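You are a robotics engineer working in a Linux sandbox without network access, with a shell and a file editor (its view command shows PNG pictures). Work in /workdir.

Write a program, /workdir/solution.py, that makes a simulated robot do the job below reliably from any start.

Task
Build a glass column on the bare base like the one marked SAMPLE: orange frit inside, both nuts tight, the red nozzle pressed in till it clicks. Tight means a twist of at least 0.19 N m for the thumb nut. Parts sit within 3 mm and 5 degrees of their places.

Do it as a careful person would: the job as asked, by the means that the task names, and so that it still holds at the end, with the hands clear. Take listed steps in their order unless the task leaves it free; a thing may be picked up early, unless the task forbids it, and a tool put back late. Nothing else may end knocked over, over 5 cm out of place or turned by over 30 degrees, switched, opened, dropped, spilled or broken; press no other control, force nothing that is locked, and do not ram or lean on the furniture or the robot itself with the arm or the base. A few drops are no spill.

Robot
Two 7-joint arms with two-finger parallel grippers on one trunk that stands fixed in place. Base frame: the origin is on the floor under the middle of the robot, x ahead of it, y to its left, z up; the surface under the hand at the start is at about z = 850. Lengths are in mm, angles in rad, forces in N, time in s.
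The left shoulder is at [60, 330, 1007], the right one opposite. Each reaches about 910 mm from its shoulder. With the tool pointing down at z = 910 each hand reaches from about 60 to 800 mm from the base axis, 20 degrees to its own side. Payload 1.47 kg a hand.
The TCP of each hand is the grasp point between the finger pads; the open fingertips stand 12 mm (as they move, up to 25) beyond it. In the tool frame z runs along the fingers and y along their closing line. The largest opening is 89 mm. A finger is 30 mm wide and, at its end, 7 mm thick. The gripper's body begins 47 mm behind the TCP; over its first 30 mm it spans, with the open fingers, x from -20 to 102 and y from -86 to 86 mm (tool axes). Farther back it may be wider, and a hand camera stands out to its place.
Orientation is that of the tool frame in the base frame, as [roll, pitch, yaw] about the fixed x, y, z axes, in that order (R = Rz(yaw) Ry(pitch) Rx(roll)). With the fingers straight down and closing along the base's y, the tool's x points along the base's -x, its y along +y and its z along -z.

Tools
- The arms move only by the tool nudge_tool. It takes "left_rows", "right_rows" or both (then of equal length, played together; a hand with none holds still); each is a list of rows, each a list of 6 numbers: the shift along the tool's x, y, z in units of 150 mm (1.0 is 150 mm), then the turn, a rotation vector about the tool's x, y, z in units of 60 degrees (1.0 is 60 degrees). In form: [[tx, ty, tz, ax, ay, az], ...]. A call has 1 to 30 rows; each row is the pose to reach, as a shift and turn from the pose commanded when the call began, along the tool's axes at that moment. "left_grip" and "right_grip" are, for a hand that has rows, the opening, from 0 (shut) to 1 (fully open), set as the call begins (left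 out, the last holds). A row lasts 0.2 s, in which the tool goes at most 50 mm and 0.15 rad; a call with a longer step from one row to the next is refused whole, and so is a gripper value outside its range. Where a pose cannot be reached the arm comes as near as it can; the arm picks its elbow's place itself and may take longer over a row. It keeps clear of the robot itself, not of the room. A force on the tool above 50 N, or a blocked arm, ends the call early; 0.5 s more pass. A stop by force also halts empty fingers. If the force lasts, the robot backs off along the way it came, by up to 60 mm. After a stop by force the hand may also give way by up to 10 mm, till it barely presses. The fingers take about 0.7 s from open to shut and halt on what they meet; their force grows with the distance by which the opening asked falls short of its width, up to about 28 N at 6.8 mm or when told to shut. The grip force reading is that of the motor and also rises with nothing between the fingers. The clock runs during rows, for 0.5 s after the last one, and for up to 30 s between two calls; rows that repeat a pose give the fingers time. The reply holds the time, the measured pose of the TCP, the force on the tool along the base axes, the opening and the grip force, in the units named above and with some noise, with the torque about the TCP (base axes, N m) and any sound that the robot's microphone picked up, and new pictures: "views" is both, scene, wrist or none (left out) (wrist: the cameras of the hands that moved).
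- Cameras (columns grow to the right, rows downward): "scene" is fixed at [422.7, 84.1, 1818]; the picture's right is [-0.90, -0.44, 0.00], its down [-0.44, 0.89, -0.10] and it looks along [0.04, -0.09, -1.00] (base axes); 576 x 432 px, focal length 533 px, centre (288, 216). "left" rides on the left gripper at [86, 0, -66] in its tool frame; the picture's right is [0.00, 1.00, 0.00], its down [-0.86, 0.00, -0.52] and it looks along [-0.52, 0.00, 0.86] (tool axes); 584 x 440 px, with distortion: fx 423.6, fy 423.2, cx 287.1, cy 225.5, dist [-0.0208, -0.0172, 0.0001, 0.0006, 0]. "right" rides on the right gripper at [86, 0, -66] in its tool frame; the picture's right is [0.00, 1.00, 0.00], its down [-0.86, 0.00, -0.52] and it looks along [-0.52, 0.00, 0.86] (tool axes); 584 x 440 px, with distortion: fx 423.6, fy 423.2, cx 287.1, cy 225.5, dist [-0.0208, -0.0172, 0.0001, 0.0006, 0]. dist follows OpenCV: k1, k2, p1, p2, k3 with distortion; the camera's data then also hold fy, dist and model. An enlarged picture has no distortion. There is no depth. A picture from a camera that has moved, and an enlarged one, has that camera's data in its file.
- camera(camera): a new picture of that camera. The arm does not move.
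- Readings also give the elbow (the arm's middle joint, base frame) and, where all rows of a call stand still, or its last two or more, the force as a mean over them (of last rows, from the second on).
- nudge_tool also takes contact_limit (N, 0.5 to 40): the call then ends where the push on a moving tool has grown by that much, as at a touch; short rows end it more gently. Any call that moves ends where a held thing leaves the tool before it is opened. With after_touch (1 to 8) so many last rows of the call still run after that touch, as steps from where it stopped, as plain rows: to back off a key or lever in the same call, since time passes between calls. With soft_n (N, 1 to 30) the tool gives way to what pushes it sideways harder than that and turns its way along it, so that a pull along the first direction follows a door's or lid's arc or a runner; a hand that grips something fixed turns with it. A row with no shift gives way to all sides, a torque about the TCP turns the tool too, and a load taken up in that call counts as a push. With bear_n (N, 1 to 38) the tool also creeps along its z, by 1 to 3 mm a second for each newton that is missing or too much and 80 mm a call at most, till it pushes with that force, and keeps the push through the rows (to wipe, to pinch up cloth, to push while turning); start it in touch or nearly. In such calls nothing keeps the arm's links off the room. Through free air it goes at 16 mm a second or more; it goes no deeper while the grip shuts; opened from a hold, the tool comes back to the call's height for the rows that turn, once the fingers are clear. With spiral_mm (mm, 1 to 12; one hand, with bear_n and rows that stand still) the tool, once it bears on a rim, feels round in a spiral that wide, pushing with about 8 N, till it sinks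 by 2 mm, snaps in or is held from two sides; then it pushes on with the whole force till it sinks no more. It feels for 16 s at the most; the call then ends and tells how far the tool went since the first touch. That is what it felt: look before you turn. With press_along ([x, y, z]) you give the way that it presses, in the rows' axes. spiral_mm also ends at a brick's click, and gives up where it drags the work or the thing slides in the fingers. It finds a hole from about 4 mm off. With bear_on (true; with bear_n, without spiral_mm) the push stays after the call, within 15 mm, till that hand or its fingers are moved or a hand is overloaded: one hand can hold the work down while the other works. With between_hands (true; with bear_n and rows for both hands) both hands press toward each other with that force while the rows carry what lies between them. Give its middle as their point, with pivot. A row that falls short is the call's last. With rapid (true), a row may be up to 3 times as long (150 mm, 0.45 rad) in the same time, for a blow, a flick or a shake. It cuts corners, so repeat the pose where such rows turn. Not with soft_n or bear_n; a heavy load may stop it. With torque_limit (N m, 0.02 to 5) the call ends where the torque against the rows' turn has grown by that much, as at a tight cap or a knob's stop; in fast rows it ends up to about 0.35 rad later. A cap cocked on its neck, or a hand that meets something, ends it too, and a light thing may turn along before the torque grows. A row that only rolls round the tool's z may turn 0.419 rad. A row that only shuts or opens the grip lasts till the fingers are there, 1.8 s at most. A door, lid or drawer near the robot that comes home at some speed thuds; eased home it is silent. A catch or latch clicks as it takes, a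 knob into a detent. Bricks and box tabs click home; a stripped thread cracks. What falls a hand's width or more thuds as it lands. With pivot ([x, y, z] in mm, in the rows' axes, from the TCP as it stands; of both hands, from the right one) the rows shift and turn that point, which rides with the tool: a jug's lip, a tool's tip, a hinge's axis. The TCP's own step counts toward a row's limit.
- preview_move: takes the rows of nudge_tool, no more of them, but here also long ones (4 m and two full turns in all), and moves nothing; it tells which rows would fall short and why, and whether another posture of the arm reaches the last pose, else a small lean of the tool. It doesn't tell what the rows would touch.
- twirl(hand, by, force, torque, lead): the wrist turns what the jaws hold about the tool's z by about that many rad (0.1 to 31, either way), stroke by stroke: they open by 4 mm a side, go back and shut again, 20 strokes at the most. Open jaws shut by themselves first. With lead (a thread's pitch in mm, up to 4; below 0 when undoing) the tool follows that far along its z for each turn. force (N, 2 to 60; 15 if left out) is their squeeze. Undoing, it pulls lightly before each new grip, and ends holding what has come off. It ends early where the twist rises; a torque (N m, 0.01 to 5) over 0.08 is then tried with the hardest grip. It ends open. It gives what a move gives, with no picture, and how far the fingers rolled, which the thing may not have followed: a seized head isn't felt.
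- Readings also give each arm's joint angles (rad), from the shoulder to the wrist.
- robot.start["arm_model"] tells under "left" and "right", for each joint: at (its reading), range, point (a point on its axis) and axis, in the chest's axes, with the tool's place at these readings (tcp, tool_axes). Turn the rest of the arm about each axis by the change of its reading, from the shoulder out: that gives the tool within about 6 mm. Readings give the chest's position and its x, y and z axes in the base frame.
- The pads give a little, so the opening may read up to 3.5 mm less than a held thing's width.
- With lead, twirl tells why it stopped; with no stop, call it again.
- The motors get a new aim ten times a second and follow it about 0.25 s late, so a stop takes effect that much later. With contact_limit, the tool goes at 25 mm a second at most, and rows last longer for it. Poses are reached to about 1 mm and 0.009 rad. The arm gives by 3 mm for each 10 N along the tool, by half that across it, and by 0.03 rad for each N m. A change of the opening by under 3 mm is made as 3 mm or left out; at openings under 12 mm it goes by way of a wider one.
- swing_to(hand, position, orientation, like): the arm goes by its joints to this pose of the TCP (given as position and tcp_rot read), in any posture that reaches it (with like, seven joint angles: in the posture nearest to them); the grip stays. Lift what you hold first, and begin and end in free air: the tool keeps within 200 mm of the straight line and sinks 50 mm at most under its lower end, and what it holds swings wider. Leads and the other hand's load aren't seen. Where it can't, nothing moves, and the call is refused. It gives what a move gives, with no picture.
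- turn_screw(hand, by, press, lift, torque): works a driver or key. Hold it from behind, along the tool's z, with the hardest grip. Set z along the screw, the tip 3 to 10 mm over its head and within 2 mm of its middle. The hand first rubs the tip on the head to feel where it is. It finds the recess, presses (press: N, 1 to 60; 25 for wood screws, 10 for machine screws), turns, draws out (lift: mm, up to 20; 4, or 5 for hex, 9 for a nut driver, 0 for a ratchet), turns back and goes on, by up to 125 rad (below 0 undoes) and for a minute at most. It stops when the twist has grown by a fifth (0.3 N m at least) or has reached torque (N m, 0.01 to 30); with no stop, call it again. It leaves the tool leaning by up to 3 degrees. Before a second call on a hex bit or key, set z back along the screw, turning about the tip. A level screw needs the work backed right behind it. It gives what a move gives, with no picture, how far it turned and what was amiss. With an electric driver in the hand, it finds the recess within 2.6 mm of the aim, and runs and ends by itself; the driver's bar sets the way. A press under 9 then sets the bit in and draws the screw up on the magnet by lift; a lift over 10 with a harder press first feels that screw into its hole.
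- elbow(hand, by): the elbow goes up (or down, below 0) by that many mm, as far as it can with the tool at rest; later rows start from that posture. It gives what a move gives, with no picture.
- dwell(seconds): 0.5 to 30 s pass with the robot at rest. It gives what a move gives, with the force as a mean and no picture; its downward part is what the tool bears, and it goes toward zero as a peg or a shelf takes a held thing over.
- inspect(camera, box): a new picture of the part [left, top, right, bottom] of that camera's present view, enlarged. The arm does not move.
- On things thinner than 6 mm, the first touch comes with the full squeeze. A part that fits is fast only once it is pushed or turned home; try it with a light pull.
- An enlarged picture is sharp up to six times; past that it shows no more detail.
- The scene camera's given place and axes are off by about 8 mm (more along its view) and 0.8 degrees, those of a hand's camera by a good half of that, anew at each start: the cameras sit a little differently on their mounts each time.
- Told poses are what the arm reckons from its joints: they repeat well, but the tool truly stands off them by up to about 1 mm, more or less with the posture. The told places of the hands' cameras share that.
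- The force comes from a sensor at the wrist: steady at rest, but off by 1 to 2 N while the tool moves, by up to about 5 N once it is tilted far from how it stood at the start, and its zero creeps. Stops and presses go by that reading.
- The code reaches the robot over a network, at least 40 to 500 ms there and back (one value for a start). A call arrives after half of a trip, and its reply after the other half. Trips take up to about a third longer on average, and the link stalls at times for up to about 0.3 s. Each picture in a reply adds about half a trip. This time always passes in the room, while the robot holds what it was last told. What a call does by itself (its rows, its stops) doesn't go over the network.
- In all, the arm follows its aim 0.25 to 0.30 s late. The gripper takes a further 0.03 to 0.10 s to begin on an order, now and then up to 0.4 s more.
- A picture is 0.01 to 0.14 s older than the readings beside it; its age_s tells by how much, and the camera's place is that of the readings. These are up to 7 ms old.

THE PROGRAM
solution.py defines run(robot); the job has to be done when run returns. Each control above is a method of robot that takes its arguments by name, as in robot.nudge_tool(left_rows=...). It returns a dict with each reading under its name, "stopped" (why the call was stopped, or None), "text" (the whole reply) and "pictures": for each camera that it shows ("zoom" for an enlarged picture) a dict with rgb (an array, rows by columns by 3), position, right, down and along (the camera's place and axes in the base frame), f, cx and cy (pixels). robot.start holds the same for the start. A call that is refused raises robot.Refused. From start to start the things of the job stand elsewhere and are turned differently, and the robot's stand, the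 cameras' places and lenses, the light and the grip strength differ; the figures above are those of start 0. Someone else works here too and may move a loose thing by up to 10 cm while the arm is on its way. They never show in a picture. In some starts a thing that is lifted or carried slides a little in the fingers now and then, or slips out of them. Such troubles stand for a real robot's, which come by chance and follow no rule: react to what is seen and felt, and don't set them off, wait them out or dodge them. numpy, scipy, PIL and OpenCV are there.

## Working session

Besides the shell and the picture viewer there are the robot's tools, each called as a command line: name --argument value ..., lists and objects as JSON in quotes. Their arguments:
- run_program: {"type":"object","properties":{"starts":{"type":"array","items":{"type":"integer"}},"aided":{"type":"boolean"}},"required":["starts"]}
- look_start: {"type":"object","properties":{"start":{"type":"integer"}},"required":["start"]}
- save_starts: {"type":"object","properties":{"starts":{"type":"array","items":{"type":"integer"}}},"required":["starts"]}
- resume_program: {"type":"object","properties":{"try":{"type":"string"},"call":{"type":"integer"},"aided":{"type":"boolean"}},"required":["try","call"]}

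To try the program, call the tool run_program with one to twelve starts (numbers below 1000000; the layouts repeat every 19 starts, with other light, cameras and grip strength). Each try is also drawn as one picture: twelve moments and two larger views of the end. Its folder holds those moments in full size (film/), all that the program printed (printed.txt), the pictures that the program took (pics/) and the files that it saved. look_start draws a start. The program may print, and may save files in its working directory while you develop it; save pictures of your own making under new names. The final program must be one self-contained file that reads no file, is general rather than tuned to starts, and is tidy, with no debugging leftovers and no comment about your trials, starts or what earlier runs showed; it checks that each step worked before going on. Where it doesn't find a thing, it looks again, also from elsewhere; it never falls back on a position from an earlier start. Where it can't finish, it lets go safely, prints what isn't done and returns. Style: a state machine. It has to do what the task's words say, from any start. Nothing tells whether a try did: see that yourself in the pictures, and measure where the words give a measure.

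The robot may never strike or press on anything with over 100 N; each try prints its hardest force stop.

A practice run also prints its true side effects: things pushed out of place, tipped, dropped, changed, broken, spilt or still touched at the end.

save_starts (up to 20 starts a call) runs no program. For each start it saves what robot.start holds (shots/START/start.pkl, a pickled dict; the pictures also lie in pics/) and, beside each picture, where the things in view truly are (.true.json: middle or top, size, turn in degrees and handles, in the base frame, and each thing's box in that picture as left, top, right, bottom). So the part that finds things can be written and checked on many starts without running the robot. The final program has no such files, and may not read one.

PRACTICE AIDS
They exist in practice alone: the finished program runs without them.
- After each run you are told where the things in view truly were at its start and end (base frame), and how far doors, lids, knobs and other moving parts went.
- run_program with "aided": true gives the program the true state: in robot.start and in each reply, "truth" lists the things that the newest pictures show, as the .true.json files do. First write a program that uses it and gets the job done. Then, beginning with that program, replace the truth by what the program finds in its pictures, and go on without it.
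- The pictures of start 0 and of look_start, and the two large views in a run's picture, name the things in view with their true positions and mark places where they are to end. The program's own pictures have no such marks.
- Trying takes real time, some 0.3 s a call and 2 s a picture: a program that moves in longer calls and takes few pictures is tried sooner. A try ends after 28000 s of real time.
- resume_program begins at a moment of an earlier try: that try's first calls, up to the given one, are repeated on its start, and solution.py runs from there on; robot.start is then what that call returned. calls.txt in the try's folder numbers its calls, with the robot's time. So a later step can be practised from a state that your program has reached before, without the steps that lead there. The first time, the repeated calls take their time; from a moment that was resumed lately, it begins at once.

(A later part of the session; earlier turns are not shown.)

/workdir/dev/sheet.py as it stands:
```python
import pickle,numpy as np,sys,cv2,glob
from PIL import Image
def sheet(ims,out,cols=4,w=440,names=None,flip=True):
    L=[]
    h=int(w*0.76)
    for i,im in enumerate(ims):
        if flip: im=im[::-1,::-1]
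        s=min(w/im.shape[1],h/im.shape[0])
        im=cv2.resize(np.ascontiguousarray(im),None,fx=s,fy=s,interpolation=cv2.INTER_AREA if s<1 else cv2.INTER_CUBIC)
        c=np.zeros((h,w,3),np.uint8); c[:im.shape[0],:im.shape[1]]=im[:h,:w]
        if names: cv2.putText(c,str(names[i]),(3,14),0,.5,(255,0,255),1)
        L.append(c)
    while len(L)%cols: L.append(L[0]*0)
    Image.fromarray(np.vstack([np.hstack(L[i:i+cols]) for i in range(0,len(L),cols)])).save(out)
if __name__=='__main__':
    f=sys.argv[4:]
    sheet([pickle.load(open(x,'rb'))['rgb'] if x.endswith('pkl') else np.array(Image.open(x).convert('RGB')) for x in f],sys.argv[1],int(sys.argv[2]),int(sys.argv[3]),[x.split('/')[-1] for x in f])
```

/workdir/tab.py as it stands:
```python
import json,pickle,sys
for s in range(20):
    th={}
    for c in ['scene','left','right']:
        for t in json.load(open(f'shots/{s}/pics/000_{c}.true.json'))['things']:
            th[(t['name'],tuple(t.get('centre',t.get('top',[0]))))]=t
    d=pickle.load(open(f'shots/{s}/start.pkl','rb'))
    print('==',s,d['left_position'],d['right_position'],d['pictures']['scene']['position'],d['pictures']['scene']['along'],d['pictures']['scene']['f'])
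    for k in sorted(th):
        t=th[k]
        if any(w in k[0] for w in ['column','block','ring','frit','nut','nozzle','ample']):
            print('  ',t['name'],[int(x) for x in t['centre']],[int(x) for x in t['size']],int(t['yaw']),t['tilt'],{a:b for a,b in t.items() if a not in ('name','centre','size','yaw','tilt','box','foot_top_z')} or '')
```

```bash
cd /workdir && cat src/40_calib.py src/50_bench.py dev/common.py
```

```text
# ---------------------------------------------------------------------------
# Calibration of the cameras.
# ---------------------------------------------------------------------------

MOUNT = pose((86, 0, -66), turn(-0.5433 * Y) @ turn(np.pi / 2 * Z))     # camera in the tool frame


def finger_outline(opening):
    """The straight edges of the open fingers that a hand camera sees against the bench."""
    half, tip = opening / 2, tip_reach(opening)
    ends = [((-15, half, tip - 13), (-15, half, tip - 6)),
            ((-10, half, tip - 1), (10, half, tip - 1)),
            ((16, half + 7, tip - 13), (16, half + 7, tip - 5))]
    lines = np.vstack([segment(np.multiply(a, mirror), np.multiply(b, mirror), 0.5)
                       for a, b in ends for mirror in ((1, 1, 1), (1, -1, 1))])
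    return lines[:, :3], lines[:, 3:]


def calibrate_on_fingers(views, opening):
    """Seat a hand camera by its own fingers, which are what stays dark in all its pictures."""
    camera = views[0].camera
    brightest = np.sort([view.rgb.mean(-1) for view in views], axis=0)[-2:].mean(0)
    dark, light = np.percentile(brightest, [4, 40])
    cutout = np.clip(2 * (brightest - dark) / (light - dark) - 0.5, 0, 1)
    view = View({"rgb": np.dstack([255 * cutout] * 3), "f": 1, "cx": 0, "cy": 0,
                 **dict(zip(("right", "down", "along", "position"), MOUNT[:3].T))}, camera)
    view.lens = views[0].lens
    camera.correction, tool = np.eye(4), np.eye(4)
    for span in (16, 16, 12, 8, 6, 4, 2, 1, 0.5):
        match = match_edges(view, *finger_outline(opening), tool, span)
        for _ in range(3):
            tool = improve(tool, [match], span, np.eye(4), leeway(10, 10, 0.004, 0.004))
    camera.correction = inverse(MOUNT) @ inverse(tool) @ MOUNT
    return match


def calibrate_colour(views):
    """The bench makes up most of what is bright in the pictures."""
    colours = np.log(np.vstack([view.rgb[::4, ::4].reshape(-1, 3) for view in views]) + 8.0)
    light = colours.mean(1, keepdims=True)
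    tints = (colours - light)[light[:, 0] > np.percentile(light, 55)]
    tint = np.median(tints[tints[:, 2] < np.percentile(tints[:, 2], 70)], axis=0)
    views[0].camera.bench_tint = np.median(tints[abs(tints - tint).max(1) < 0.04], axis=0)


def match_middle(thing, view, span):
    pixels, whole = colour_patch(thing.kind, thing.middle, view)
    centre = pixels.mean(0) if len(pixels) else np.zeros(2)
    return Match(view, np.zeros((2, 3)), view.planes(centre, np.eye(2)),
                 np.full(2, 0.1 * (len(pixels) > 0 and whole.all())))


def match_shape(thing, view, span):
    return match_edges(view, *visible_edges(thing.kind.solid, thing.pose, view), thing.pose, span)


def calibrate_on_things(things, views, finger_matches, matcher, spans):
    """Refine the hand cameras' seats and the things' poses together."""
    cameras = [match.view.camera for match in finger_matches]
    count = 6 * (len(cameras) + len(things))
    for span in spans:
        pairs = [(match, None) for match in finger_matches]
        pairs += [(matcher(thing, view, span), index) for index, thing in enumerate(things)
                  for view in views_of(thing.kind, thing.middle, views, len(views))]
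        for _ in range(2):
            normal = np.kron(np.eye(count // 6), leeway(5, 5, 0.1, 0.1))
            pull = np.zeros(count)
            for match, index in pairs:
                place = np.eye(4) if index is None else things[index].pose
                miss, weights, by_thing, slope = match.terms(place, span)
                columns = 6 * cameras.index(match.view.camera) + np.arange(6)
                if index is not None:
                    columns = np.r_[columns, 6 * (len(cameras) + index) + np.arange(6)]
                    slope = np.c_[slope, by_thing]
                normal[np.ix_(columns, columns)] += slope.T * weights @ slope
                pull[columns] += slope.T @ (weights * miss)
            steps = -np.linalg.solve(normal, pull).reshape(-1, 6)
            for camera, step in zip(cameras, steps):
                camera.correction = camera.correction @ pose(step[:3], turn(step[3:]))
            for thing, step in zip(things, steps[len(cameras):]):
                thing.pose = nudged(thing.pose, step)


# ---------------------------------------------------------------------------
# What is known about the bench.
# ---------------------------------------------------------------------------

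def convincing(thing):
    """Glass shows fewer of its edges than other things do."""
    return thing.score > (0.2 if thing.kind is TUBE else 0.35)


def sighted_edge(picture, level):
    """The x of the bench's near edge, from a picture of the scene camera."""
    view = View(picture, Camera())
    points = lattice(np.arange(150, 900, 5), np.arange(-500, 500, 5), [level])
    points = points[view.shows(view.project(points))]
    columns, rows = view.project(points).astype(int).T
    colours = np.log(blur(view.rgb, 1.5) + 1)[rows, columns]
    colours -= np.median(colours[(points[:, 0] > 500) & (abs(points[:, 1]) < 300)], axis=0)
    light = colours.mean(1)
    on_bench = (abs(light) < 0.3) & (length(colours - light[:, None]) < 0.05)
    return np.percentile(points[on_bench, 0], 2) - 10


class Relief:
    """The height of everything on the bench, as it is and widened by some margins."""

    GRID = Grid(1.0)

    def __init__(self, level, hulls, clutter=None):
        known = np.full(self.GRID.shape, level, np.float32)
        for corners in sorted(hulls, key=lambda corners: corners[:, 2].max()):
            fill_hull(known, self.GRID.cells(corners)[:, ::-1], corners[:, 2].max())
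        layers = [known]
        if clutter is not None:
            for growth in (2, 4, 8):
                layers.append(dilate(np.maximum(layers[-1], clutter + np.float32(level)), growth))
        self.heights = np.dstack(layers)

    def gaps(self, points):
        """How far the points could sink together, for each of the margins."""
        cells = np.clip(np.rint(self.GRID.cells(points)), 0, np.array(self.GRID.shape) - 1)
        rows, columns = cells.astype(int).T
        return np.array([(points[:, 2] - layer).min() for layer in self.heights[rows, columns].T])


class Bench:
    def __init__(self):
        self.level = 850.0
        self.near_edge = 0.0
        self.base, self.board = Thing(BASE, np.eye(4)), Thing(BOARD, np.eye(4))
        self.loose = [Thing(fitting.kind, np.eye(4)) for fitting in FITTINGS]
        self.fitted = []            # (kind, middle) of the parts on the base, in the base's frame
        self.clutter = np.zeros(Relief.GRID.shape, np.float32)     # heights of unknown things

    def column(self, glass=True):
        """The base with all that is on it so far."""
        solid = BARE_BASE
        for kind, middle in self.fitted:
            if glass or kind not in (TUBE, FRIT):
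                solid = solid.joined(kind.solid, middle)
        return solid

    def hulls(self, parts):
        hulls = self.column().hulls(self.base.pose) if self.base.score else []
        return hulls + [hull for thing in (self.board, *parts) if thing.score
                        for hull in thing.hulls()]

    def relief(self, without=None):
        parts = [part for part in self.loose if part is not without]
        return Relief(self.level, self.hulls(parts), self.clutter)

    def candidates(self, kind, views):
        """Things of that kind that the views show, resting on the bench, the board or the base."""
        ground = Relief(self.level, [] if kind in (BASE, BOARD) else self.hulls([]))

        def hover(kind, place):
            points = apply(place, kind.solid.skin)
            return max(ground.gaps(points)[0], 0) + min(points[:, 2].min() - self.level, 0)

        things = []
        for spot in colour_spots(kind, views, self.level)[:10 if kind.colour == "black" else 6]:
            thing = recognise(kind, spot, views, hover)
            if convincing(thing) and not (kind is BASE and self.is_sample(thing, views)):
                things.append(thing)
        return things

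    @staticmethod
    def is_sample(base, views):
        """Only the sample has a red nozzle on top."""
        top = apply(base.pose, FITTINGS[-1].seat)
        red = [sample(np.float32(view.mask("red")), view.project(top)[None, None]).item()
               for view in views if view.shows(view.project(top))]
        return sum(red) > 0.4 * len(red)

    def find_missing(self, views):
        """Give each missing thing the best candidate whose place no other thing takes up."""
        for group in ([self.board], [self.base], self.loose):
            missing = [thing for thing in group if not thing.score]
            found = [thing for kind in dict.fromkeys(thing.kind for thing in missing)
                     for thing in self.candidates(kind, views)]
            for thing in sorted(found, key=lambda thing: -thing.score):
                taken = any(other.score and length(flat(other.middle - thing.middle)) < 12
                            for other in group)
                wanted = [other for other in missing if other.kind is thing.kind and not other.score]
                if wanted and not taken:
                    wanted[0].pose, wanted[0].score = thing.pose, thing.score

    def map_clutter(self, views):
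        """Carve out the space through which bare bench or known things were seen."""
        grid, heights = Grid(5.0), np.arange(10, 241, 10)
        empty = []
        for view in views:
            edges = np.hypot(*[length(slope) for slope in view.slopes]) > 5
            other = ndimage.binary_opening(~view.mask("bench") & view.clear) | edges
            other &= ~view.silhouette(self.hulls(self.loose), 5)
            empty.append(dilate(np.uint8(other), 4) == 0)
        free = grid.gather(views, empty, self.level + heights)
        seen = grid.gather(views, [view.clear for view in views], self.level + heights)
        stacked = np.logical_and.accumulate(free <= 0.3 * seen + 0.1).sum(0)
        self.clutter = np.kron(10 * stacked * (stacked > 1), np.ones((5, 5))).astype(np.float32)
import glob,pickle,sys,time
sys.path.insert(0,'/workdir/dev')
for _f in sorted(glob.glob('/workdir/src/*.py')): exec(compile(open(_f).read(),_f,'exec'))
from sheet import sheet
from PIL import Image
np.set_printoptions(precision=2,suppress=True,linewidth=170)
NAMES={'column base':BASE,'outlet block':OUTLET,'seal ring':RING,'column tube':TUBE,'frit':FRIT,'inlet block':INLET,'thumb nut':NUT,'inlet nozzle':NOZZLE,'column parts board':BOARD}
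def load_survey(f):
    S=pickle.load(open(f,'rb')); cams={h:Camera() for h in('left','right','scene')}
    V=[]; truth={}; other={}
    for s in S:
        v=View(s,cams[s['side']]); v.side=s['side']; v.reading=s.get('reading'); V.append(v); v.pic=s
        if v.side!='scene': v.covers=fingers(88.9).hulls(v.told@inverse(MOUNT))
        for t in s['truth'] or []:
            if t['name'] in NAMES:
                c=np.array(t['centre'],float)
                if t['name']=='column base': c[2]=857
                truth[t['name'],tuple(c)]=dict(t,centre=c,kind=NAMES[t['name']])
            elif 'centre' in t and 'size' in t: other[t['name'],tuple(t['centre'])]=t
    return cams,V,list(truth.values()),list(other.values())
def overlay(v,items,mm=None,size=400,c=None):
    c=items[0][1][:3,3] if c is None else c; mm=mm or items[0][0].radius*1.25
    r=mm/v.pixel_mm(c); uv=v.project(c); k=size/2/r
    M=np.array([[k,0,size/2-k*uv[0]],[0,k,size*.38-k*uv[1]]])
    im=cv2.warpAffine(v.rgb,M,(size,int(size*.76)),flags=cv2.INTER_CUBIC)
    for so,T in items:
        for p in v.project(apply(T,visible_edges(so,T,v)[0]))@M[:,:2].T+M[:,2]:
            if abs(p).max()<5000: cv2.circle(im,tuple(int(round(x*16)) for x in p),10,(0,255,0),-1,cv2.LINE_AA,4)
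    return im
def calibrated(f):
    cams,V,truth,other=load_survey(f); b=Bench(); b.near_edge=sighted_edge(V[-1].pic,850); V=V[:-1]; fm=[]
    for h in ('left','right'):
        vs=[v for v in V if v.side==h]; fm.append(calibrate_on_fingers(vs,np.mean([v.reading[h+'_grip_width'] for v in vs]))); calibrate_colour(vs)
    th=[Thing(k,pose(s)) for k,n in((FRIT,1),(NOZZLE,1),(NUT,3),(INLET,1)) for s in colour_spots(k,V,850)[:n]]
    calibrate_on_things(th,V,fm,match_middle,(8,5,3,2))
    b.find_missing(V)
    th=[t for t in [b.base,b.board]+b.loose if t.score and t.kind is not TUBE]; b.first=len(th)
    calibrate_on_things(th,V,fm,match_shape,(2,1,.7,.5))
    for t in [b.base,b.board]+b.loose: t.score=0
    b.find_missing(V)
    return b,V,truth,other
```

```bash
cd /workdir && cat dev/exp_lib.py dev/survey_prog.py dev/det0.py dev/sheet.py dev/hard.py; python3 tab.py
```

```text
import pickle
np.set_printoptions(precision=2,suppress=True,linewidth=170)
class Arm:
    def __init__(s,robot,side,st):
        s.robot=robot; s.side=side; s.st=st; s.g=1 if side=='left' else -1
        s.shoulder=np.array([60,330*s.g,1007.]); s.aim=s.pose
    @property
    def pose(s):
        r=s.st[0]; return pose(r[s.side+'_position'],Rotation.from_euler('xyz',r[s.side+'_tcp_rot']).as_matrix())
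    def outward(s,p,z):
        d=p-247*z-s.shoulder; return unit(d-(d@z)*z)
    def roll(s,T):
        u=s.outward(T[:3,3],T[:3,2]); return np.arctan2(np.cross(u,T[:3,0])@T[:3,2],u@T[:3,0])
    def stretch(s,T):
        p,z=T[:3,3],T[:3,2]; return np.linalg.norm(p-247*z-76*s.outward(p,z)-s.shoulder)
    def line(s,A,B,step=40):
        ra,rb=s.roll(A),s.roll(B); w=swing(A[:3,2],B[:3,2])
        n=int(max(np.linalg.norm(B[:3,3]-A[:3,3])/step,1))
        while True:
            L=[A]
            for t in np.arange(1,n+1)/n:
                p=A[:3,3]*(1-t)+B[:3,3]*t; z=turn(w*t)@A[:3,2]
                x=turn(z*(ra*(1-t)+rb*t))@s.outward(p,z); L.append(pose(p,np.c_[x,np.cross(z,x),z]))
            if all(np.linalg.norm(turn_vector(a[:3,:3].T@b[:3,:3]))<.145 and np.linalg.norm(a[:3,3]-b[:3,3])<48 for a,b in zip(L,L[1:])): return L[1:]
            n+=1
    def rows(s,L,grip=None,**kw):
        I=inverse(s.aim)
        rows=[[*map(float,(I@p)[:3,3]/150),*map(float,turn_vector((I@p)[:3,:3])/(60*DEG))] for p in L]
        if grip is not None: kw[s.side+'_grip']=grip/88.9
        s.st[0]=s.robot.nudge_tool(**{s.side+'_rows':rows},**kw)
        s.aim=L[-1]
        if s.st[0]['stopped'] or np.linalg.norm(s.pose[:3,3]-s.aim[:3,3])>2: s.aim=s.pose
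    def go(s,T,step=40,**kw):
        L=s.line(s.aim,T,step)
        for i in range(0,len(L),30): s.rows(L[i:i+30],**kw)
    def grip(s,w): s.rows([s.aim],grip=w)
    def rise(s,z,**kw): s.go(shifted(s.aim,Z*(z-s.aim[2,3])),**kw)
    def park(s): s.go(pose([200,s.g*480,1150],turn(Z*s.g*100*DEG)@np.diag([-1.,1,-1])))
    def log(s,tag,text=False):
        r=s.st[0]; k=s.side
        print(tag,'t',r['clock'],'p',r[k+'_position'],'F',r[k+'_ft_force'],'M',r[k+'_wrist_torque'],'w',r[k+'_grip_width'],r[k+'_grasp_force'],'|',(r['stopped'] or '').replace('the force on the tool changed by as much as was asked; the commanded pose now lies on the row\'s line, as far along as the tool got','TOUCH'),{a:b for a,b in r.items() if not a.startswith(('left_','right_','chest','clock','text','pictures','truth','stopped','right joints','left joints','taken'))} or '')
def down(p,yaw,pitch=0):
    # tool x toward azimuth yaw; pitch>0: camera up
    x=heading(yaw*DEG); R=np.c_[x,np.cross(-Z,x),-Z]@turn(Y*pitch*DEG)
    return pose(p,R)
def truth(robot,cam='scene',show=True):
    r=robot.camera(camera=cam); T={}
    for t in r['truth']:
        T.setdefault(t['name'],[]).append(t)
    if show: print('  TRUTH',[(t['name'],t['centre'],t.get('yaw'),t.get('tilt')) for t in r['truth'] if show is True or any(w in t['name'] for w in show)])
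    return T
import itertools

import cv2
import numpy as np
from scipy import ndimage
from scipy.spatial.transform import Rotation

X, Y, Z = np.eye(3)
DEG = np.pi / 180


# ---------------------------------------------------------------------------
# Geometry. A pose is a 4 x 4 matrix; lengths are in mm.
# ---------------------------------------------------------------------------

def unit(v):
    v = np.asarray(v, float)
    return v / np.maximum(np.linalg.norm(v, axis=-1, keepdims=True), 1e-9)


def turn(vector):
    return Rotation.from_rotvec(vector).as_matrix()


def turn_vector(rotation):
    return Rotation.from_matrix(rotation).as_rotvec()


def angle(a, b):
    return float(np.arctan2(np.linalg.norm(np.cross(a, b)), np.dot(a, b)))


def swing(a, b):
    """The rotation vector of the shortest turn from direction a to b."""
    return unit(np.cross(a, b)) * angle(a, b)


def heading(azimuth):
    return np.array([np.cos(azimuth), np.sin(azimuth), 0.0])


def azimuth_of(v):
    return float(np.arctan2(v[1], v[0]))


def pose(position=(0, 0, 0), rotation=np.eye(3)):
    result = np.eye(4)
    result[:3, :3] = rotation
    result[:3, 3] = position
    return result


def inverse(p):
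    return pose(-p[:3, :3].T @ p[:3, 3], p[:3, :3].T)


def shifted(p, by):
    return pose(p[:3, 3] + by, p[:3, :3])


def apply(p, points):
    return np.asarray(points) @ p[:3, :3].T + p[:3, 3]


def lattice(*axes):
    return np.stack(np.meshgrid(*axes, indexing="ij"), -1).astype(float)
import pickle
class Arm:
    def __init__(s,robot,side,st):
        s.robot=robot; s.side=side; s.st=st
        s.shoulder=np.array([60,330 if side=='left' else -330,1007.])
        p=robot.start['pictures'][side]
        s.mount=inverse(s.pose)@pose(p['position'],np.c_[p['right'],p['down'],p['along']])
    @property
    def pose(s):
        r=s.st[0]; return pose(r[s.side+'_position'],Rotation.from_euler('xyz',r[s.side+'_tcp_rot']).as_matrix())
    def outward(s,p,z):
        d=p-247*z-s.shoulder; return unit(d-(d@z)*z)
    def roll(s,T):
        u=s.outward(T[:3,3],T[:3,2]); return np.arctan2(np.cross(u,T[:3,0])@T[:3,2],u@T[:3,0])
    def stretch(s,T):
        p,z=T[:3,3],T[:3,2]; return np.linalg.norm(p-247*z-76*s.outward(p,z)-s.shoulder)
    def line(s,A,B):
        ra,rb=s.roll(A),s.roll(B); w=swing(A[:3,2],B[:3,2])
        n=int(max(np.linalg.norm(B[:3,3]-A[:3,3])/40,1))
        while True:
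            L=[A]
            for t in np.arange(1,n+1)/n:
                p=A[:3,3]*(1-t)+B[:3,3]*t; z=turn(w*t)@A[:3,2]
                x=turn(z*(ra*(1-t)+rb*t))@s.outward(p,z); L.append(pose(p,np.c_[x,np.cross(z,x),z]))
            if all(np.linalg.norm(turn_vector(a[:3,:3].T@b[:3,:3]))<.145 and np.linalg.norm(a[:3,3]-b[:3,3])<48 for a,b in zip(L,L[1:])): return L[1:]
            n+=1
    def go(s,T,**kw):
        L=s.line(s.pose,T)
        for i in range(0,len(L),30):
            I=inverse(s.pose)
            rows=[[*map(float,(I@p)[:3,3]/150),*map(float,turn_vector((I@p)[:3,:3])/(60*DEG))] for p in L[i:i+30]]
            s.st[0]=s.robot.nudge_tool(**{s.side+'_rows':rows},**kw)
    def look(s,target,dist,az,el):
        al=heading(az)*np.cos(el)-Z*np.sin(el); right=heading(az+np.pi/2)
        return pose(np.array(target)-dist*al,np.c_[right,np.cross(al,right),al])@inverse(s.mount)

SURVEY=[(170,80,0,58),(160,260,55,60),(150,240,110,68),(280,240,180,86),(280,30,205,88),(130,110,240,74),(170,120,290,58)]
def edge(p):
    im=cv2.GaussianBlur(p['rgb'],(0,0),1.5).astype(float)+1
    G=lattice(np.arange(150,900,5),np.arange(-500,500,5),[850]).reshape(-1,3)
    d=G-p['position']; uv=np.c_[d@p['right'],d@p['down']]/(d@p['along'])[:,None]*p['f']+[p['cx'],p['cy']]
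    ok=(uv>=0).all(1)&(uv<[im.shape[1]-1,im.shape[0]-1]).all(1); G=G[ok]; c=np.log(im[uv[ok,1].astype(int),uv[ok,0].astype(int)])
    ref=np.median(c[(G[:,0]>500)&(abs(G[:,1])<300)],0); d=c-ref; l=d.mean(1)
    m=(abs(l)<.3)&(np.linalg.norm(d-l[:,None],axis=1)<.05)
    return np.percentile(G[m,0],2)-10
def run(robot):
    st=[robot.start]; out=[]
    arms={h:Arm(robot,h,st) for h in('left','right')}
    park=lambda g: pose([200,g*480,1150],turn(Z*g*100*DEG)@np.diag([-1.,1,-1]))
    arms['left'].go(park(1)); arms['right'].go(park(-1))
    r=robot.camera(camera='scene'); sc=dict(r['pictures']['scene'],side='scene',truth=r.get('truth')); x0=edge(sc); print(x0)
    for h,g in(('right',-1),('left',1)):
        a=arms[h]
        for x,y,az,el in SURVEY:
            T=a.look([x0+x,g*y,850],410 if el>80 else 430,g*az*DEG,el*DEG)
            while a.stretch(T)>625: T=shifted(T,-5*unit((T[:3,3]-a.shoulder)*[1,1,0]))
            a.go(T); e=np.linalg.norm(a.pose[:3,3]-T[:3,3])
            if e>4 or st[0]['stopped']: print(h,x,y,'short',e,a.stretch(T),st[0]['stopped'])
            r=robot.camera(camera=h)
            out.append(dict(r['pictures'][h],side=h,reading={k:v for k,v in st[0].items() if k not in('pictures','truth','text')},truth=r.get('truth'),taken=r['taken']))
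        a.go(park(g))
    pickle.dump(out+[sc],open('survey.pkl','wb'))
exec(open('dev/common.py').read())
ims=[]
for f in sorted(glob.glob('runs/00[89]_*/survey.pkl'))[int(sys.argv[1])::2]:
    t0=time.time(); b,V,truth,other=calibrated(f); print(f[9:16],b.first,end=' ')
    for t in [b.base,b.board]+b.loose:
        tr=min([x for x in truth if x['kind'] is t.kind],key=lambda x:length(x['centre']-t.middle))
        print(f"{t.kind.name[:4]}[{t.score:.2f} e{length(t.middle-tr['centre']):.1f}"+(f" t{t.tilt/DEG:.0f}/{tr['tilt']}" if t.tilt>.01 or tr['tilt'] else ''),end='] ')
    print(round(time.time()-t0),b.base.middle[2].round(1),b.board.middle[2].round(1),b.near_edge)
    b.map_clutter(V); r=b.relief(); im=cv2.applyColorMap(np.uint8(np.clip(r.heights[...,1]-850,0,255)),cv2.COLORMAP_TURBO)[...,::-1].copy()
    for t in other:
        c=Relief.GRID.cells(np.array(t['centre'],float))[::-1]; cv2.circle(im,tuple(map(int,c)),int(min(t['size'][:2])/2),(255,255,255),2); cv2.putText(im,str(int(t['centre'][2]+t['size'][2]/2-850)),tuple(map(int,c)),0,.9,(255,255,255),2)
    ims.append(im)
sheet(ims,f'v/a{sys.argv[1]}.png',2,750,flip=False)
import pickle,numpy as np,sys,cv2,glob
from PIL import Image
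def sheet(ims,out,cols=4,w=440,names=None,flip=True):
    L=[]
    h=int(w*0.76)
    for i,im in enumerate(ims):
        if flip: im=im[::-1,::-1]
        s=min(w/im.shape[1],h/im.shape[0])
        im=cv2.resize(np.ascontiguousarray(im),None,fx=s,fy=s,interpolation=cv2.INTER_AREA if s<1 else cv2.INTER_CUBIC)
        c=np.zeros((h,w,3),np.uint8); c[:im.shape[0],:im.shape[1]]=im[:h,:w]
        if names: cv2.putText(c,str(names[i]),(3,14),0,.5,(255,0,255),1)
        L.append(c)
    while len(L)%cols: L.append(L[0]*0)
    Image.fromarray(np.vstack([np.hstack(L[i:i+cols]) for i in range(0,len(L),cols)])).save(out)
if __name__=='__main__':
    f=sys.argv[4:]
    sheet([pickle.load(open(x,'rb'))['rgb'] if x.endswith('pkl') else np.array(Image.open(x).convert('RGB')) for x in f],sys.argv[1],int(sys.argv[2]),int(sys.argv[3]),[x.split('/')[-1] for x in f])
exec(open('dev/common.py').read())
ims=[]
for f,k in(('008_start18',BASE),('009_start12',NOZZLE)):
    b,V,truth,other=calibrated(f'runs/{f}/survey.pkl')
    t=[t for t in [b.base]+b.loose if t.kind is k][0]; tr=[x for x in truth if x['kind'] is k][0]
    print(t.middle,t.pose[:3,0],t.pose[:3,2],tr['centre'],colour_spots(k,V,850)[:3],[(p[:3,3],m) for p,m in outline_fits(k,colour_spots(k,V,850)[0],views_of(k,t.middle,V))][:3])
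    for v in (views_of(k,t.middle,V)*3)[:5]: ims.append(overlay(v,[(k.solid,t.pose)],k.solid.radius*1.7,300))
sheet(ims,'v/a.png',5,300)
A=np.array(Image.open('v/a.png')); B=np.array(Image.open('v/a1.png')); Image.fromarray(np.vstack([A,B[:520],B[570:1090]])).save('v/a.png')
== 0 [359.8, 154.5, 1191.0] [375.5, -111.2, 1150.5] [ 422.7   84.1 1818. ] [ 0.0432 -0.0883 -0.9952] 533.1
   column base [553, -140, 927] [112, 84, 155] -179 0 
   column parts board [594, 188, 858] [160, 160, 16] -109 0 
   column tube [513, 29, 892] [24, 24, 85] -72 0 
   frit [439, 257, 858] [14, 14, 16] -7 0 
   inlet block [519, -42, 862] [90, 32, 24] 13 0 
   inlet nozzle [658, -84, 865] [14, 14, 31] 164 0 
   outlet block [494, -266, 866] [90, 32, 32] 6 0 
   seal ring [633, -16, 854] [28, 28, 8] -37 0 
   thumb nut [491, 287, 862] [25, 25, 16] 25 90 
   thumb nut [660, 175, 874] [25, 25, 16] 158 0 
== 1 [388.0, 51.4, 1072.3] [420.1, -275.7, 1097.0] [ 565.8 -350.1 1795.4] [-0.0562  0.2477 -0.9672] 574.6
   column base [624, -186, 927] [112, 84, 155] -90 0 
   column parts board [600, 115, 858] [160, 160, 16] -90 0 
   column tube [492, -227, 892] [24, 24, 85] -32 0 
   frit [495, -99, 858] [14, 14, 16] -178 0 
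   inlet block [716, 19, 862] [90, 32, 24] -92 0 
   inlet nozzle [528, -112, 865] [14, 14, 31] 175 0 
   outlet block [476, -353, 866] [90, 32, 32] -134 0 
   seal ring [704, -87, 854] [28, 28, 8] -81 0 
   thumb nut [434, -64, 858] [25, 25, 16] -133 0 
   thumb nut [585, -40, 858] [25, 25, 16] -14 0 
== 2 [528.9, 77.0, 1130.2] [408.1, -272.4, 1115.5] [ 816.9  -43.7 1803.4] [-0.226  -0.138  -0.9643] 510.0
   column base [561, -381, 927] [112, 84, 155] 137 0 
   column parts board [667, 73, 858] [160, 160, 16] -107 0 
   column tube [762, -169, 892] [24, 24, 85] 120 0 
   frit [660, -184, 858] [14, 14, 16] -39 0 
   inlet block [585, -189, 862] [90, 32, 24] -23 0 
   inlet nozzle [530, 57, 865] [14, 14, 31] 57 0 
   outlet block [695, -286, 866] [90, 32, 32] -151 0 
   sample tube [850, 250, 910] [29, 28, 113] 175 0 
   sample tube [850, 292, 910] [29, 28, 113] 175 0 
   seal ring [594, 47, 870] [28, 28, 8] -164 0 
   thumb nut [559, -75, 858] [25, 25, 16] -35 0 
   thumb nut [804, 88, 862] [25, 25, 16] 79 90 
== 3 [377.3, 103.7, 1135.0] [322.7, -222.4, 1153.3] [ 620.9  -56.5 1796.9] [-0.2827  0.092  -0.9548] 593.5
   column base [495, -111, 927] [112, 84, 155] -144 0 
   column parts board [487, 84, 858] [160, 160, 16] -83 0 
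   column tube [377, 217, 892] [24, 24, 85] 143 0 
   frit [387, -73, 858] [14, 14, 16] -52 0 
   inlet block [314, -43, 862] [90, 32, 24] 29 0 
   inlet nozzle [503, -220, 865] [14, 14, 31] 53 0 
   outlet block [391, -271, 866] [90, 32, 32] -103 0 
   sample tube [650, 300, 910] [29, 28, 113] 175 0 
   seal ring [544, -10, 854] [28, 28, 8] 58 0 
   thumb nut [346, 73, 858] [25, 25, 16] 45 0 
   thumb nut [552, 218, 858] [25, 25, 16] -156 0 
== 4 [406.8, 221.1, 1144.1] [365.1, -141.9, 1153.5] [ 341.1  -71.4 1828.1] [ 0.0712  0.0691 -0.9951] 593.5
   column base [411, 57, 927] [112, 84, 155] -92 0 
   column parts board [550, 165, 858] [160, 160, 16] -90 0 
   column tube [527, -180, 892] [24, 24, 85] -38 0 
   frit [568, 61, 858] [14, 14, 16] -54 0 
   inlet block [470, 270, 862] [90, 32, 24] -164 0 
   inlet nozzle [434, 210, 865] [14, 14, 31] -139 0 
   outlet block [626, -132, 866] [90, 32, 32] -30 0 
   sample tube [750, 350, 910] [29, 28, 113] 175 0 
   seal ring [415, -48, 854] [28, 28, 8] -75 0 
   thumb nut [603, -44, 858] [25, 25, 16] 36 0 
   thumb nut [635, 26, 858] [25, 25, 16] 28 0 
== 5 [529.1, 73.8, 1115.9] [354.7, -297.5, 1151.8] [ 558.3 -203.6 1802.2] [-0.159   0.1243 -0.9794] 515.7
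   column base [588, -197, 927] [112, 84, 155] -170 0 
   column parts board [550, 65, 858] [160, 160, 16] -90 0 
   column tube [408, 146, 892] [24, 24, 85] -4 0 
   frit [466, -22, 858] [14, 14, 16] -8 0 
   inlet block [670, 64, 862] [90, 32, 24] 57 0 
   inlet nozzle [415, -170, 865] [14, 14, 31] -68 0 
   outlet block [467, -386, 866] [90, 32, 32] 165 0 
   sample tube [750, 250, 910] [29, 28, 113] 175 0 
   seal ring [638, -43, 854] [28, 28, 8] -95 0 
   thumb nut [428, -259, 858] [25, 25, 16] -168 0 
   thumb nut [555, 113, 874] [25, 25, 16] -172 0 
== 6 [353.4, 168.3, 1184.1] [360.4, -152.2, 1196.8] [ 487.6  120.2 1836.5] [-0.0079 -0.1354 -0.9908] 593.5
   column base [496, -94, 927] [112, 84, 155] 17 0 
   column parts board [600, 115, 858] [160, 160, 16] -90 0 
   column tube [609, -167, 892] [24, 24, 85] -161 0 
   frit [486, 109, 858] [14, 14, 16] -12 0 
   inlet block [635, -22, 862] [90, 32, 24] 87 0 
   inlet nozzle [481, 162, 865] [14, 14, 31] 84 0 
   outlet block [682, -248, 866] [90, 32, 32] 108 0 
   seal ring [719, -54, 854] [28, 28, 8] 111 0 
   thumb nut [694, 1, 858] [25, 25, 16] -132 0 
   thumb nut [708, 217, 858] [25, 25, 16] 103 0 
== 7 [350.6, 175.0, 1150.6] [337.0, -197.9, 1129.4] [ 727.3  -36.6 1836.9] [-0.3053 -0.0213 -0.952 ] 527.4
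   column base [625, -105, 927] [112, 84, 155] -82 0 
   column parts board [600, 115, 858] [160, 160, 16] -90 0 
   column tube [477, -94, 892] [24, 24, 85] -49 0 
   frit [715, -112, 858] [14, 14, 16] -162 0 
   inlet block [481, -182, 862] [90, 32, 24] -115 0 
   inlet nozzle [495, 9, 865] [14, 14, 31] -30 0 
   outlet block [447, -355, 866] [90, 32, 32] 76 0 
   seal ring [431, 7, 854] [28, 28, 8] 15 0 
   thumb nut [543, -270, 858] [25, 25, 16] 89 0 
   thumb nut [702, 186, 858] [25, 25, 16] -129 0 
== 8 [377.9, 102.2, 1136.5] [338.5, -196.6, 1134.7] [ 410.3 -193.  1782.7] [-0.0656  0.1759 -0.9822] 472.8
   column base [422, -222, 927] [112, 84, 155] 97 0 
   column parts board [463, 38, 858] [160, 160, 16] -75 0 
   column tube [547, -92, 892] [24, 24, 85] 145 0 
   frit [536, 106, 858] [14, 14, 16] 38 0 
   inlet block [503, 81, 870] [90, 32, 24] -75 0 
   inlet nozzle [400, -135, 865] [14, 14, 31] -28 0 
   outlet block [508, -265, 866] [90, 32, 32] -88 0 
   sample tube [650, 200, 910] [29, 28, 113] 175 0 
   sample tube [650, 242, 910] [29, 28, 113] 175 0 
   seal ring [395, 129, 854] [28, 28, 8] -13 180 
   thumb nut [314, -73, 858] [25, 25, 16] -81 0 
   thumb nut [558, -221, 858] [25, 25, 16] 65 0 
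== 9 [383.8, 80.1, 1104.3] [329.4, -211.9, 1151.4] [ 662.8  -77.4 1838.9] [-0.332   0.0933 -0.9386] 582.2
   column base [457, -212, 927] [112, 84, 155] -76 0 
   column parts board [500, 115, 858] [160, 160, 16] -90 0 
   column tube [567, -139, 892] [24, 24, 85] -138 0 
   frit [595, 16, 858] [14, 14, 16] 52 0 
   inlet block [381, 140, 862] [90, 32, 24] 98 0 
   inlet nozzle [536, 2, 865] [14, 14, 31] 172 0 
   outlet block [404, -343, 866] [90, 32, 32] -124 0 
   sample tube [700, 300, 910] [29, 28, 113] 175 0 
   seal ring [605, 219, 854] [28, 28, 8] -99 0 
   thumb nut [323, -194, 858] [25, 25, 16] -139 0 
   thumb nut [461, -47, 858] [25, 25, 16] 85 0 
== 10 [369.4, 129.8, 1103.5] [373.8, -116.0, 1145.7] [ 392.6  117.7 2192.3] [-0.0314 -0.1292 -0.9911] 593.5
   column base [506, -75, 927] [112, 84, 155] 42 0 
   column parts board [500, 115, 858] [160, 160, 16] -90 0 
   column tube [393, -28, 892] [24, 24, 85] -95 0 
   frit [405, 54, 858] [14, 14, 16] 103 0 
   inlet block [517, 218, 863] [90, 32, 24] -175 39 
   inlet nozzle [608, 86, 865] [14, 14, 31] 60 0 
   outlet block [448, -387, 866] [90, 32, 32] 51 0 
   sample tube [700, 300, 910] [29, 28, 113] 175 0 
   seal ring [467, 140, 870] [28, 28, 8] 47 0 
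   thumb nut [381, -82, 858] [25, 25, 16] 145 0 
   thumb nut [465, -223, 858] [25, 25, 16] 80 0 
== 11 [357.3, 160.3, 1163.6] [366.0, -139.0, 1195.0] [ 204.4  -88.2 1877.2] [ 0.0776  0.1195 -0.9898] 544.9
   column base [358, -142, 927] [112, 84, 155] 80 0 
   column parts board [450, 165, 858] [160, 160, 16] -90 0 
   column tube [514, -86, 892] [24, 24, 85] -101 0 
   frit [320, 257, 858] [14, 14, 16] 36 0 
   inlet block [548, 174, 866] [90, 32, 24] -5 15 
   inlet nozzle [350, -8, 865] [14, 14, 31] 47 0 
   outlet block [378, -326, 866] [90, 32, 32] -128 0 
   sample tube [650, 350, 910] [29, 28, 113] 175 0 
   seal ring [309, -36, 854] [28, 28, 8] 100 0 
   thumb nut [395, -16, 858] [25, 25, 16] -148 0 
   thumb nut [527, 38, 858] [25, 25, 16] -121 0 
== 12 [383.5, 80.3, 1178.8] [350.2, -174.9, 1128.5] [ 557.7  -38.3 1805.4] [-0.1852 -0.0704 -0.9802] 497.3
   column base [437, -176, 927] [112, 84, 155] -72 0 
   column parts board [532, 120, 858] [160, 160, 16] -103 0 
   column tube [351, -205, 892] [24, 24, 85] -85 0 
   frit [594, -19, 858] [14, 14, 16] 29 0 
   inlet block [379, 146, 862] [90, 32, 24] -127 0 
   inlet nozzle [641, 79, 857] [14, 14, 31] -103 90 
   outlet block [432, -310, 866] [90, 32, 32] 21 0 
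   seal ring [495, -30, 854] [28, 28, 8] 93 0 
   thumb nut [349, -18, 858] [25, 25, 16] -179 0 
   thumb nut [385, 63, 858] [25, 25, 16] -19 0 
== 13 [367.5, 135.6, 1170.9] [355.4, -164.7, 1139.1] [ 711.9 -210.9 1748.7] [-0.2582  0.2313 -0.938 ] 433.8
   column base [604, -224, 927] [112, 84, 155] -60 0 
   column parts board [600, 115, 858] [160, 160, 16] -90 0 
   column tube [586, -8, 892] [24, 24, 85] -30 0 
   frit [620, 211, 857] [14, 14, 16] -16 90 
   inlet block [645, -79, 862] [90, 32, 24] 86 0 
   inlet nozzle [712, -51, 865] [14, 14, 31] 87 0 
   outlet block [499, -72, 866] [90, 32, 32] -53 0 
   seal ring [475, 79, 854] [28, 28, 8] 35 0 
   thumb nut [438, -181, 858] [25, 25, 16] 136 0 
   thumb nut [502, 132, 858] [25, 25, 16] -5 0 
== 14 [382.8, 82.8, 1177.0] [333.7, -205.3, 1138.4] [ 543.3 -164.6 1812.7] [-0.0111  0.0768 -0.997 ] 562.9
   column base [516, -198, 927] [112, 84, 155] -21 0 
   column parts board [630, 46, 858] [160, 160, 16] -77 0 
   column tube [456, 130, 892] [24, 24, 85] 1 0 
   frit [598, -30, 874] [14, 14, 16] -166 0 
   inlet block [680, -129, 862] [90, 32, 24] 75 0 
   inlet nozzle [664, -217, 865] [14, 14, 31] 71 0 
   outlet block [640, -309, 866] [90, 32, 32] -59 0 
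   seal ring [605, 46, 870] [28, 28, 8] 164 0 
   thumb nut [442, 7, 858] [25, 25, 16] 110 0 
   thumb nut [718, 78, 858] [25, 25, 16] 21 0 
== 15 [362.6, 148.5, 1110.4] [364.8, -141.2, 1192.0] [ 700.    55.2 1847.7] [-0.2425 -0.0423 -0.9692] 593.5
   column base [610, -126, 927] [112, 84, 155] -92 0 
   column parts board [544, 172, 858] [160, 160, 16] -91 0 
   column tube [529, -2, 892] [24, 24, 85] 139 0 
   frit [588, 46, 858] [14, 14, 16] 87 0 
   inlet block [494, 320, 862] [90, 32, 24] -100 0 
   inlet nozzle [502, -143, 865] [14, 14, 31] 74 0 
   outlet block [468, -289, 866] [90, 32, 32] 113 0 
   seal ring [607, 198, 870] [28, 28, 8] -21 0 
   thumb nut [527, -67, 858] [25, 25, 16] -105 0 
   thumb nut [712, -45, 858] [25, 25, 16] -69 0 
== 16 [359.8, 155.1, 1125.0] [369.8, -128.1, 1172.2] [ 500.8   83.9 1796.5] [-0.1227 -0.1537 -0.9805] 507.2
   column base [440, -151, 927] [112, 84, 155] -89 0 
   column parts board [578, 126, 858] [160, 160, 16] -95 0 
   column tube [432, 146, 892] [24, 24, 85] -112 0 
   frit [509, 119, 874] [14, 14, 16] 60 0 
   inlet block [599, -169, 862] [90, 32, 24] 32 0 
   inlet nozzle [489, -33, 865] [14, 14, 31] 8 0 
   outlet block [520, -287, 866] [90, 32, 32] 53 0 
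   seal ring [497, 186, 863] [28, 28, 8] -105 62 
   thumb nut [442, 52, 858] [25, 25, 16] -112 0 
   thumb nut [598, -78, 858] [25, 25, 16] 127 0 
== 17 [355.3, 164.7, 1143.5] [373.3, -117.7, 1142.9] [ 345.8   -3.4 1811.2] [ 0.1698  0.0215 -0.9852] 531.1
   column base [567, -111, 927] [112, 84, 155] 109 0 
   column parts board [658, 152, 858] [160, 160, 16] -84 0 
   column tube [532, 204, 892] [24, 24, 85] -122 0 
   frit [466, 199, 858] [14, 14, 16] 142 0 
   inlet block [717, 64, 865] [90, 32, 24] 164 20 
   inlet nozzle [552, 35, 865] [14, 14, 31] -138 0 
   outlet block [552, -250, 866] [90, 32, 32] 173 0 
   seal ring [698, -34, 854] [28, 28, 8] 17 0 
   thumb nut [618, 205, 874] [25, 25, 16] -35 0 
   thumb nut [637, 16, 858] [25, 25, 16] -95 0 
== 18 [391.7, -0.4, 1178.2] [401.8, -440.7, 1194.2] [ 275.5 -247.5 1858.9] [ 0.0836  0.1043 -0.991 ] 545.0
   column base [393, -440, 927] [112, 84, 155] 169 0 
   column parts board [474, 24, 858] [160, 160, 16] -95 0 
   column tube [348, -177, 892] [24, 24, 85] 5 0 
   frit [600, -77, 858] [14, 14, 16] 177 0 
   inlet block [595, -167, 862] [90, 32, 24] 110 0 
   inlet nozzle [524, -185, 865] [14, 14, 31] -82 0 
   outlet block [496, -285, 866] [90, 32, 32] 162 0 
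   seal ring [452, -212, 854] [28, 28, 8] -93 0 
   thumb nut [336, -225, 858] [25, 25, 16] -93 0 
   thumb nut [383, 31, 861] [25, 25, 16] 52 43 
== 19 [417.6, 198.7, 1132.3] [359.5, -155.3, 1093.6] [ 686.5  172.8 1761.4] [-0.2542 -0.163  -0.9533] 589.1
   column base [553, -140, 927] [112, 84, 155] -179 0 
   column parts board [594, 188, 858] [160, 160, 16] -109 0 
   column tube [513, 29, 892] [24, 24, 85] -72 0 
   frit [439, 257, 858] [14, 14, 16] -7 0 
   inlet block [519, -42, 862] [90, 32, 24] 13 0 
   inlet nozzle [658, -84, 865] [14, 14, 31] 164 0 
   outlet block [494, -267, 866] [90, 32, 32] 6 0 
   sample tube [750, 350, 910] [29, 28, 113] 175 0 
   sample tube [750, 392, 910] [29, 28, 113] 175 0 
   seal ring [633, -16, 854] [28, 28, 8] -37 0 
   thumb nut [491, 287, 862] [25, 25, 16] 25 90 
   thumb nut [660, 175, 874] [25, 25, 16] 158 0 
```

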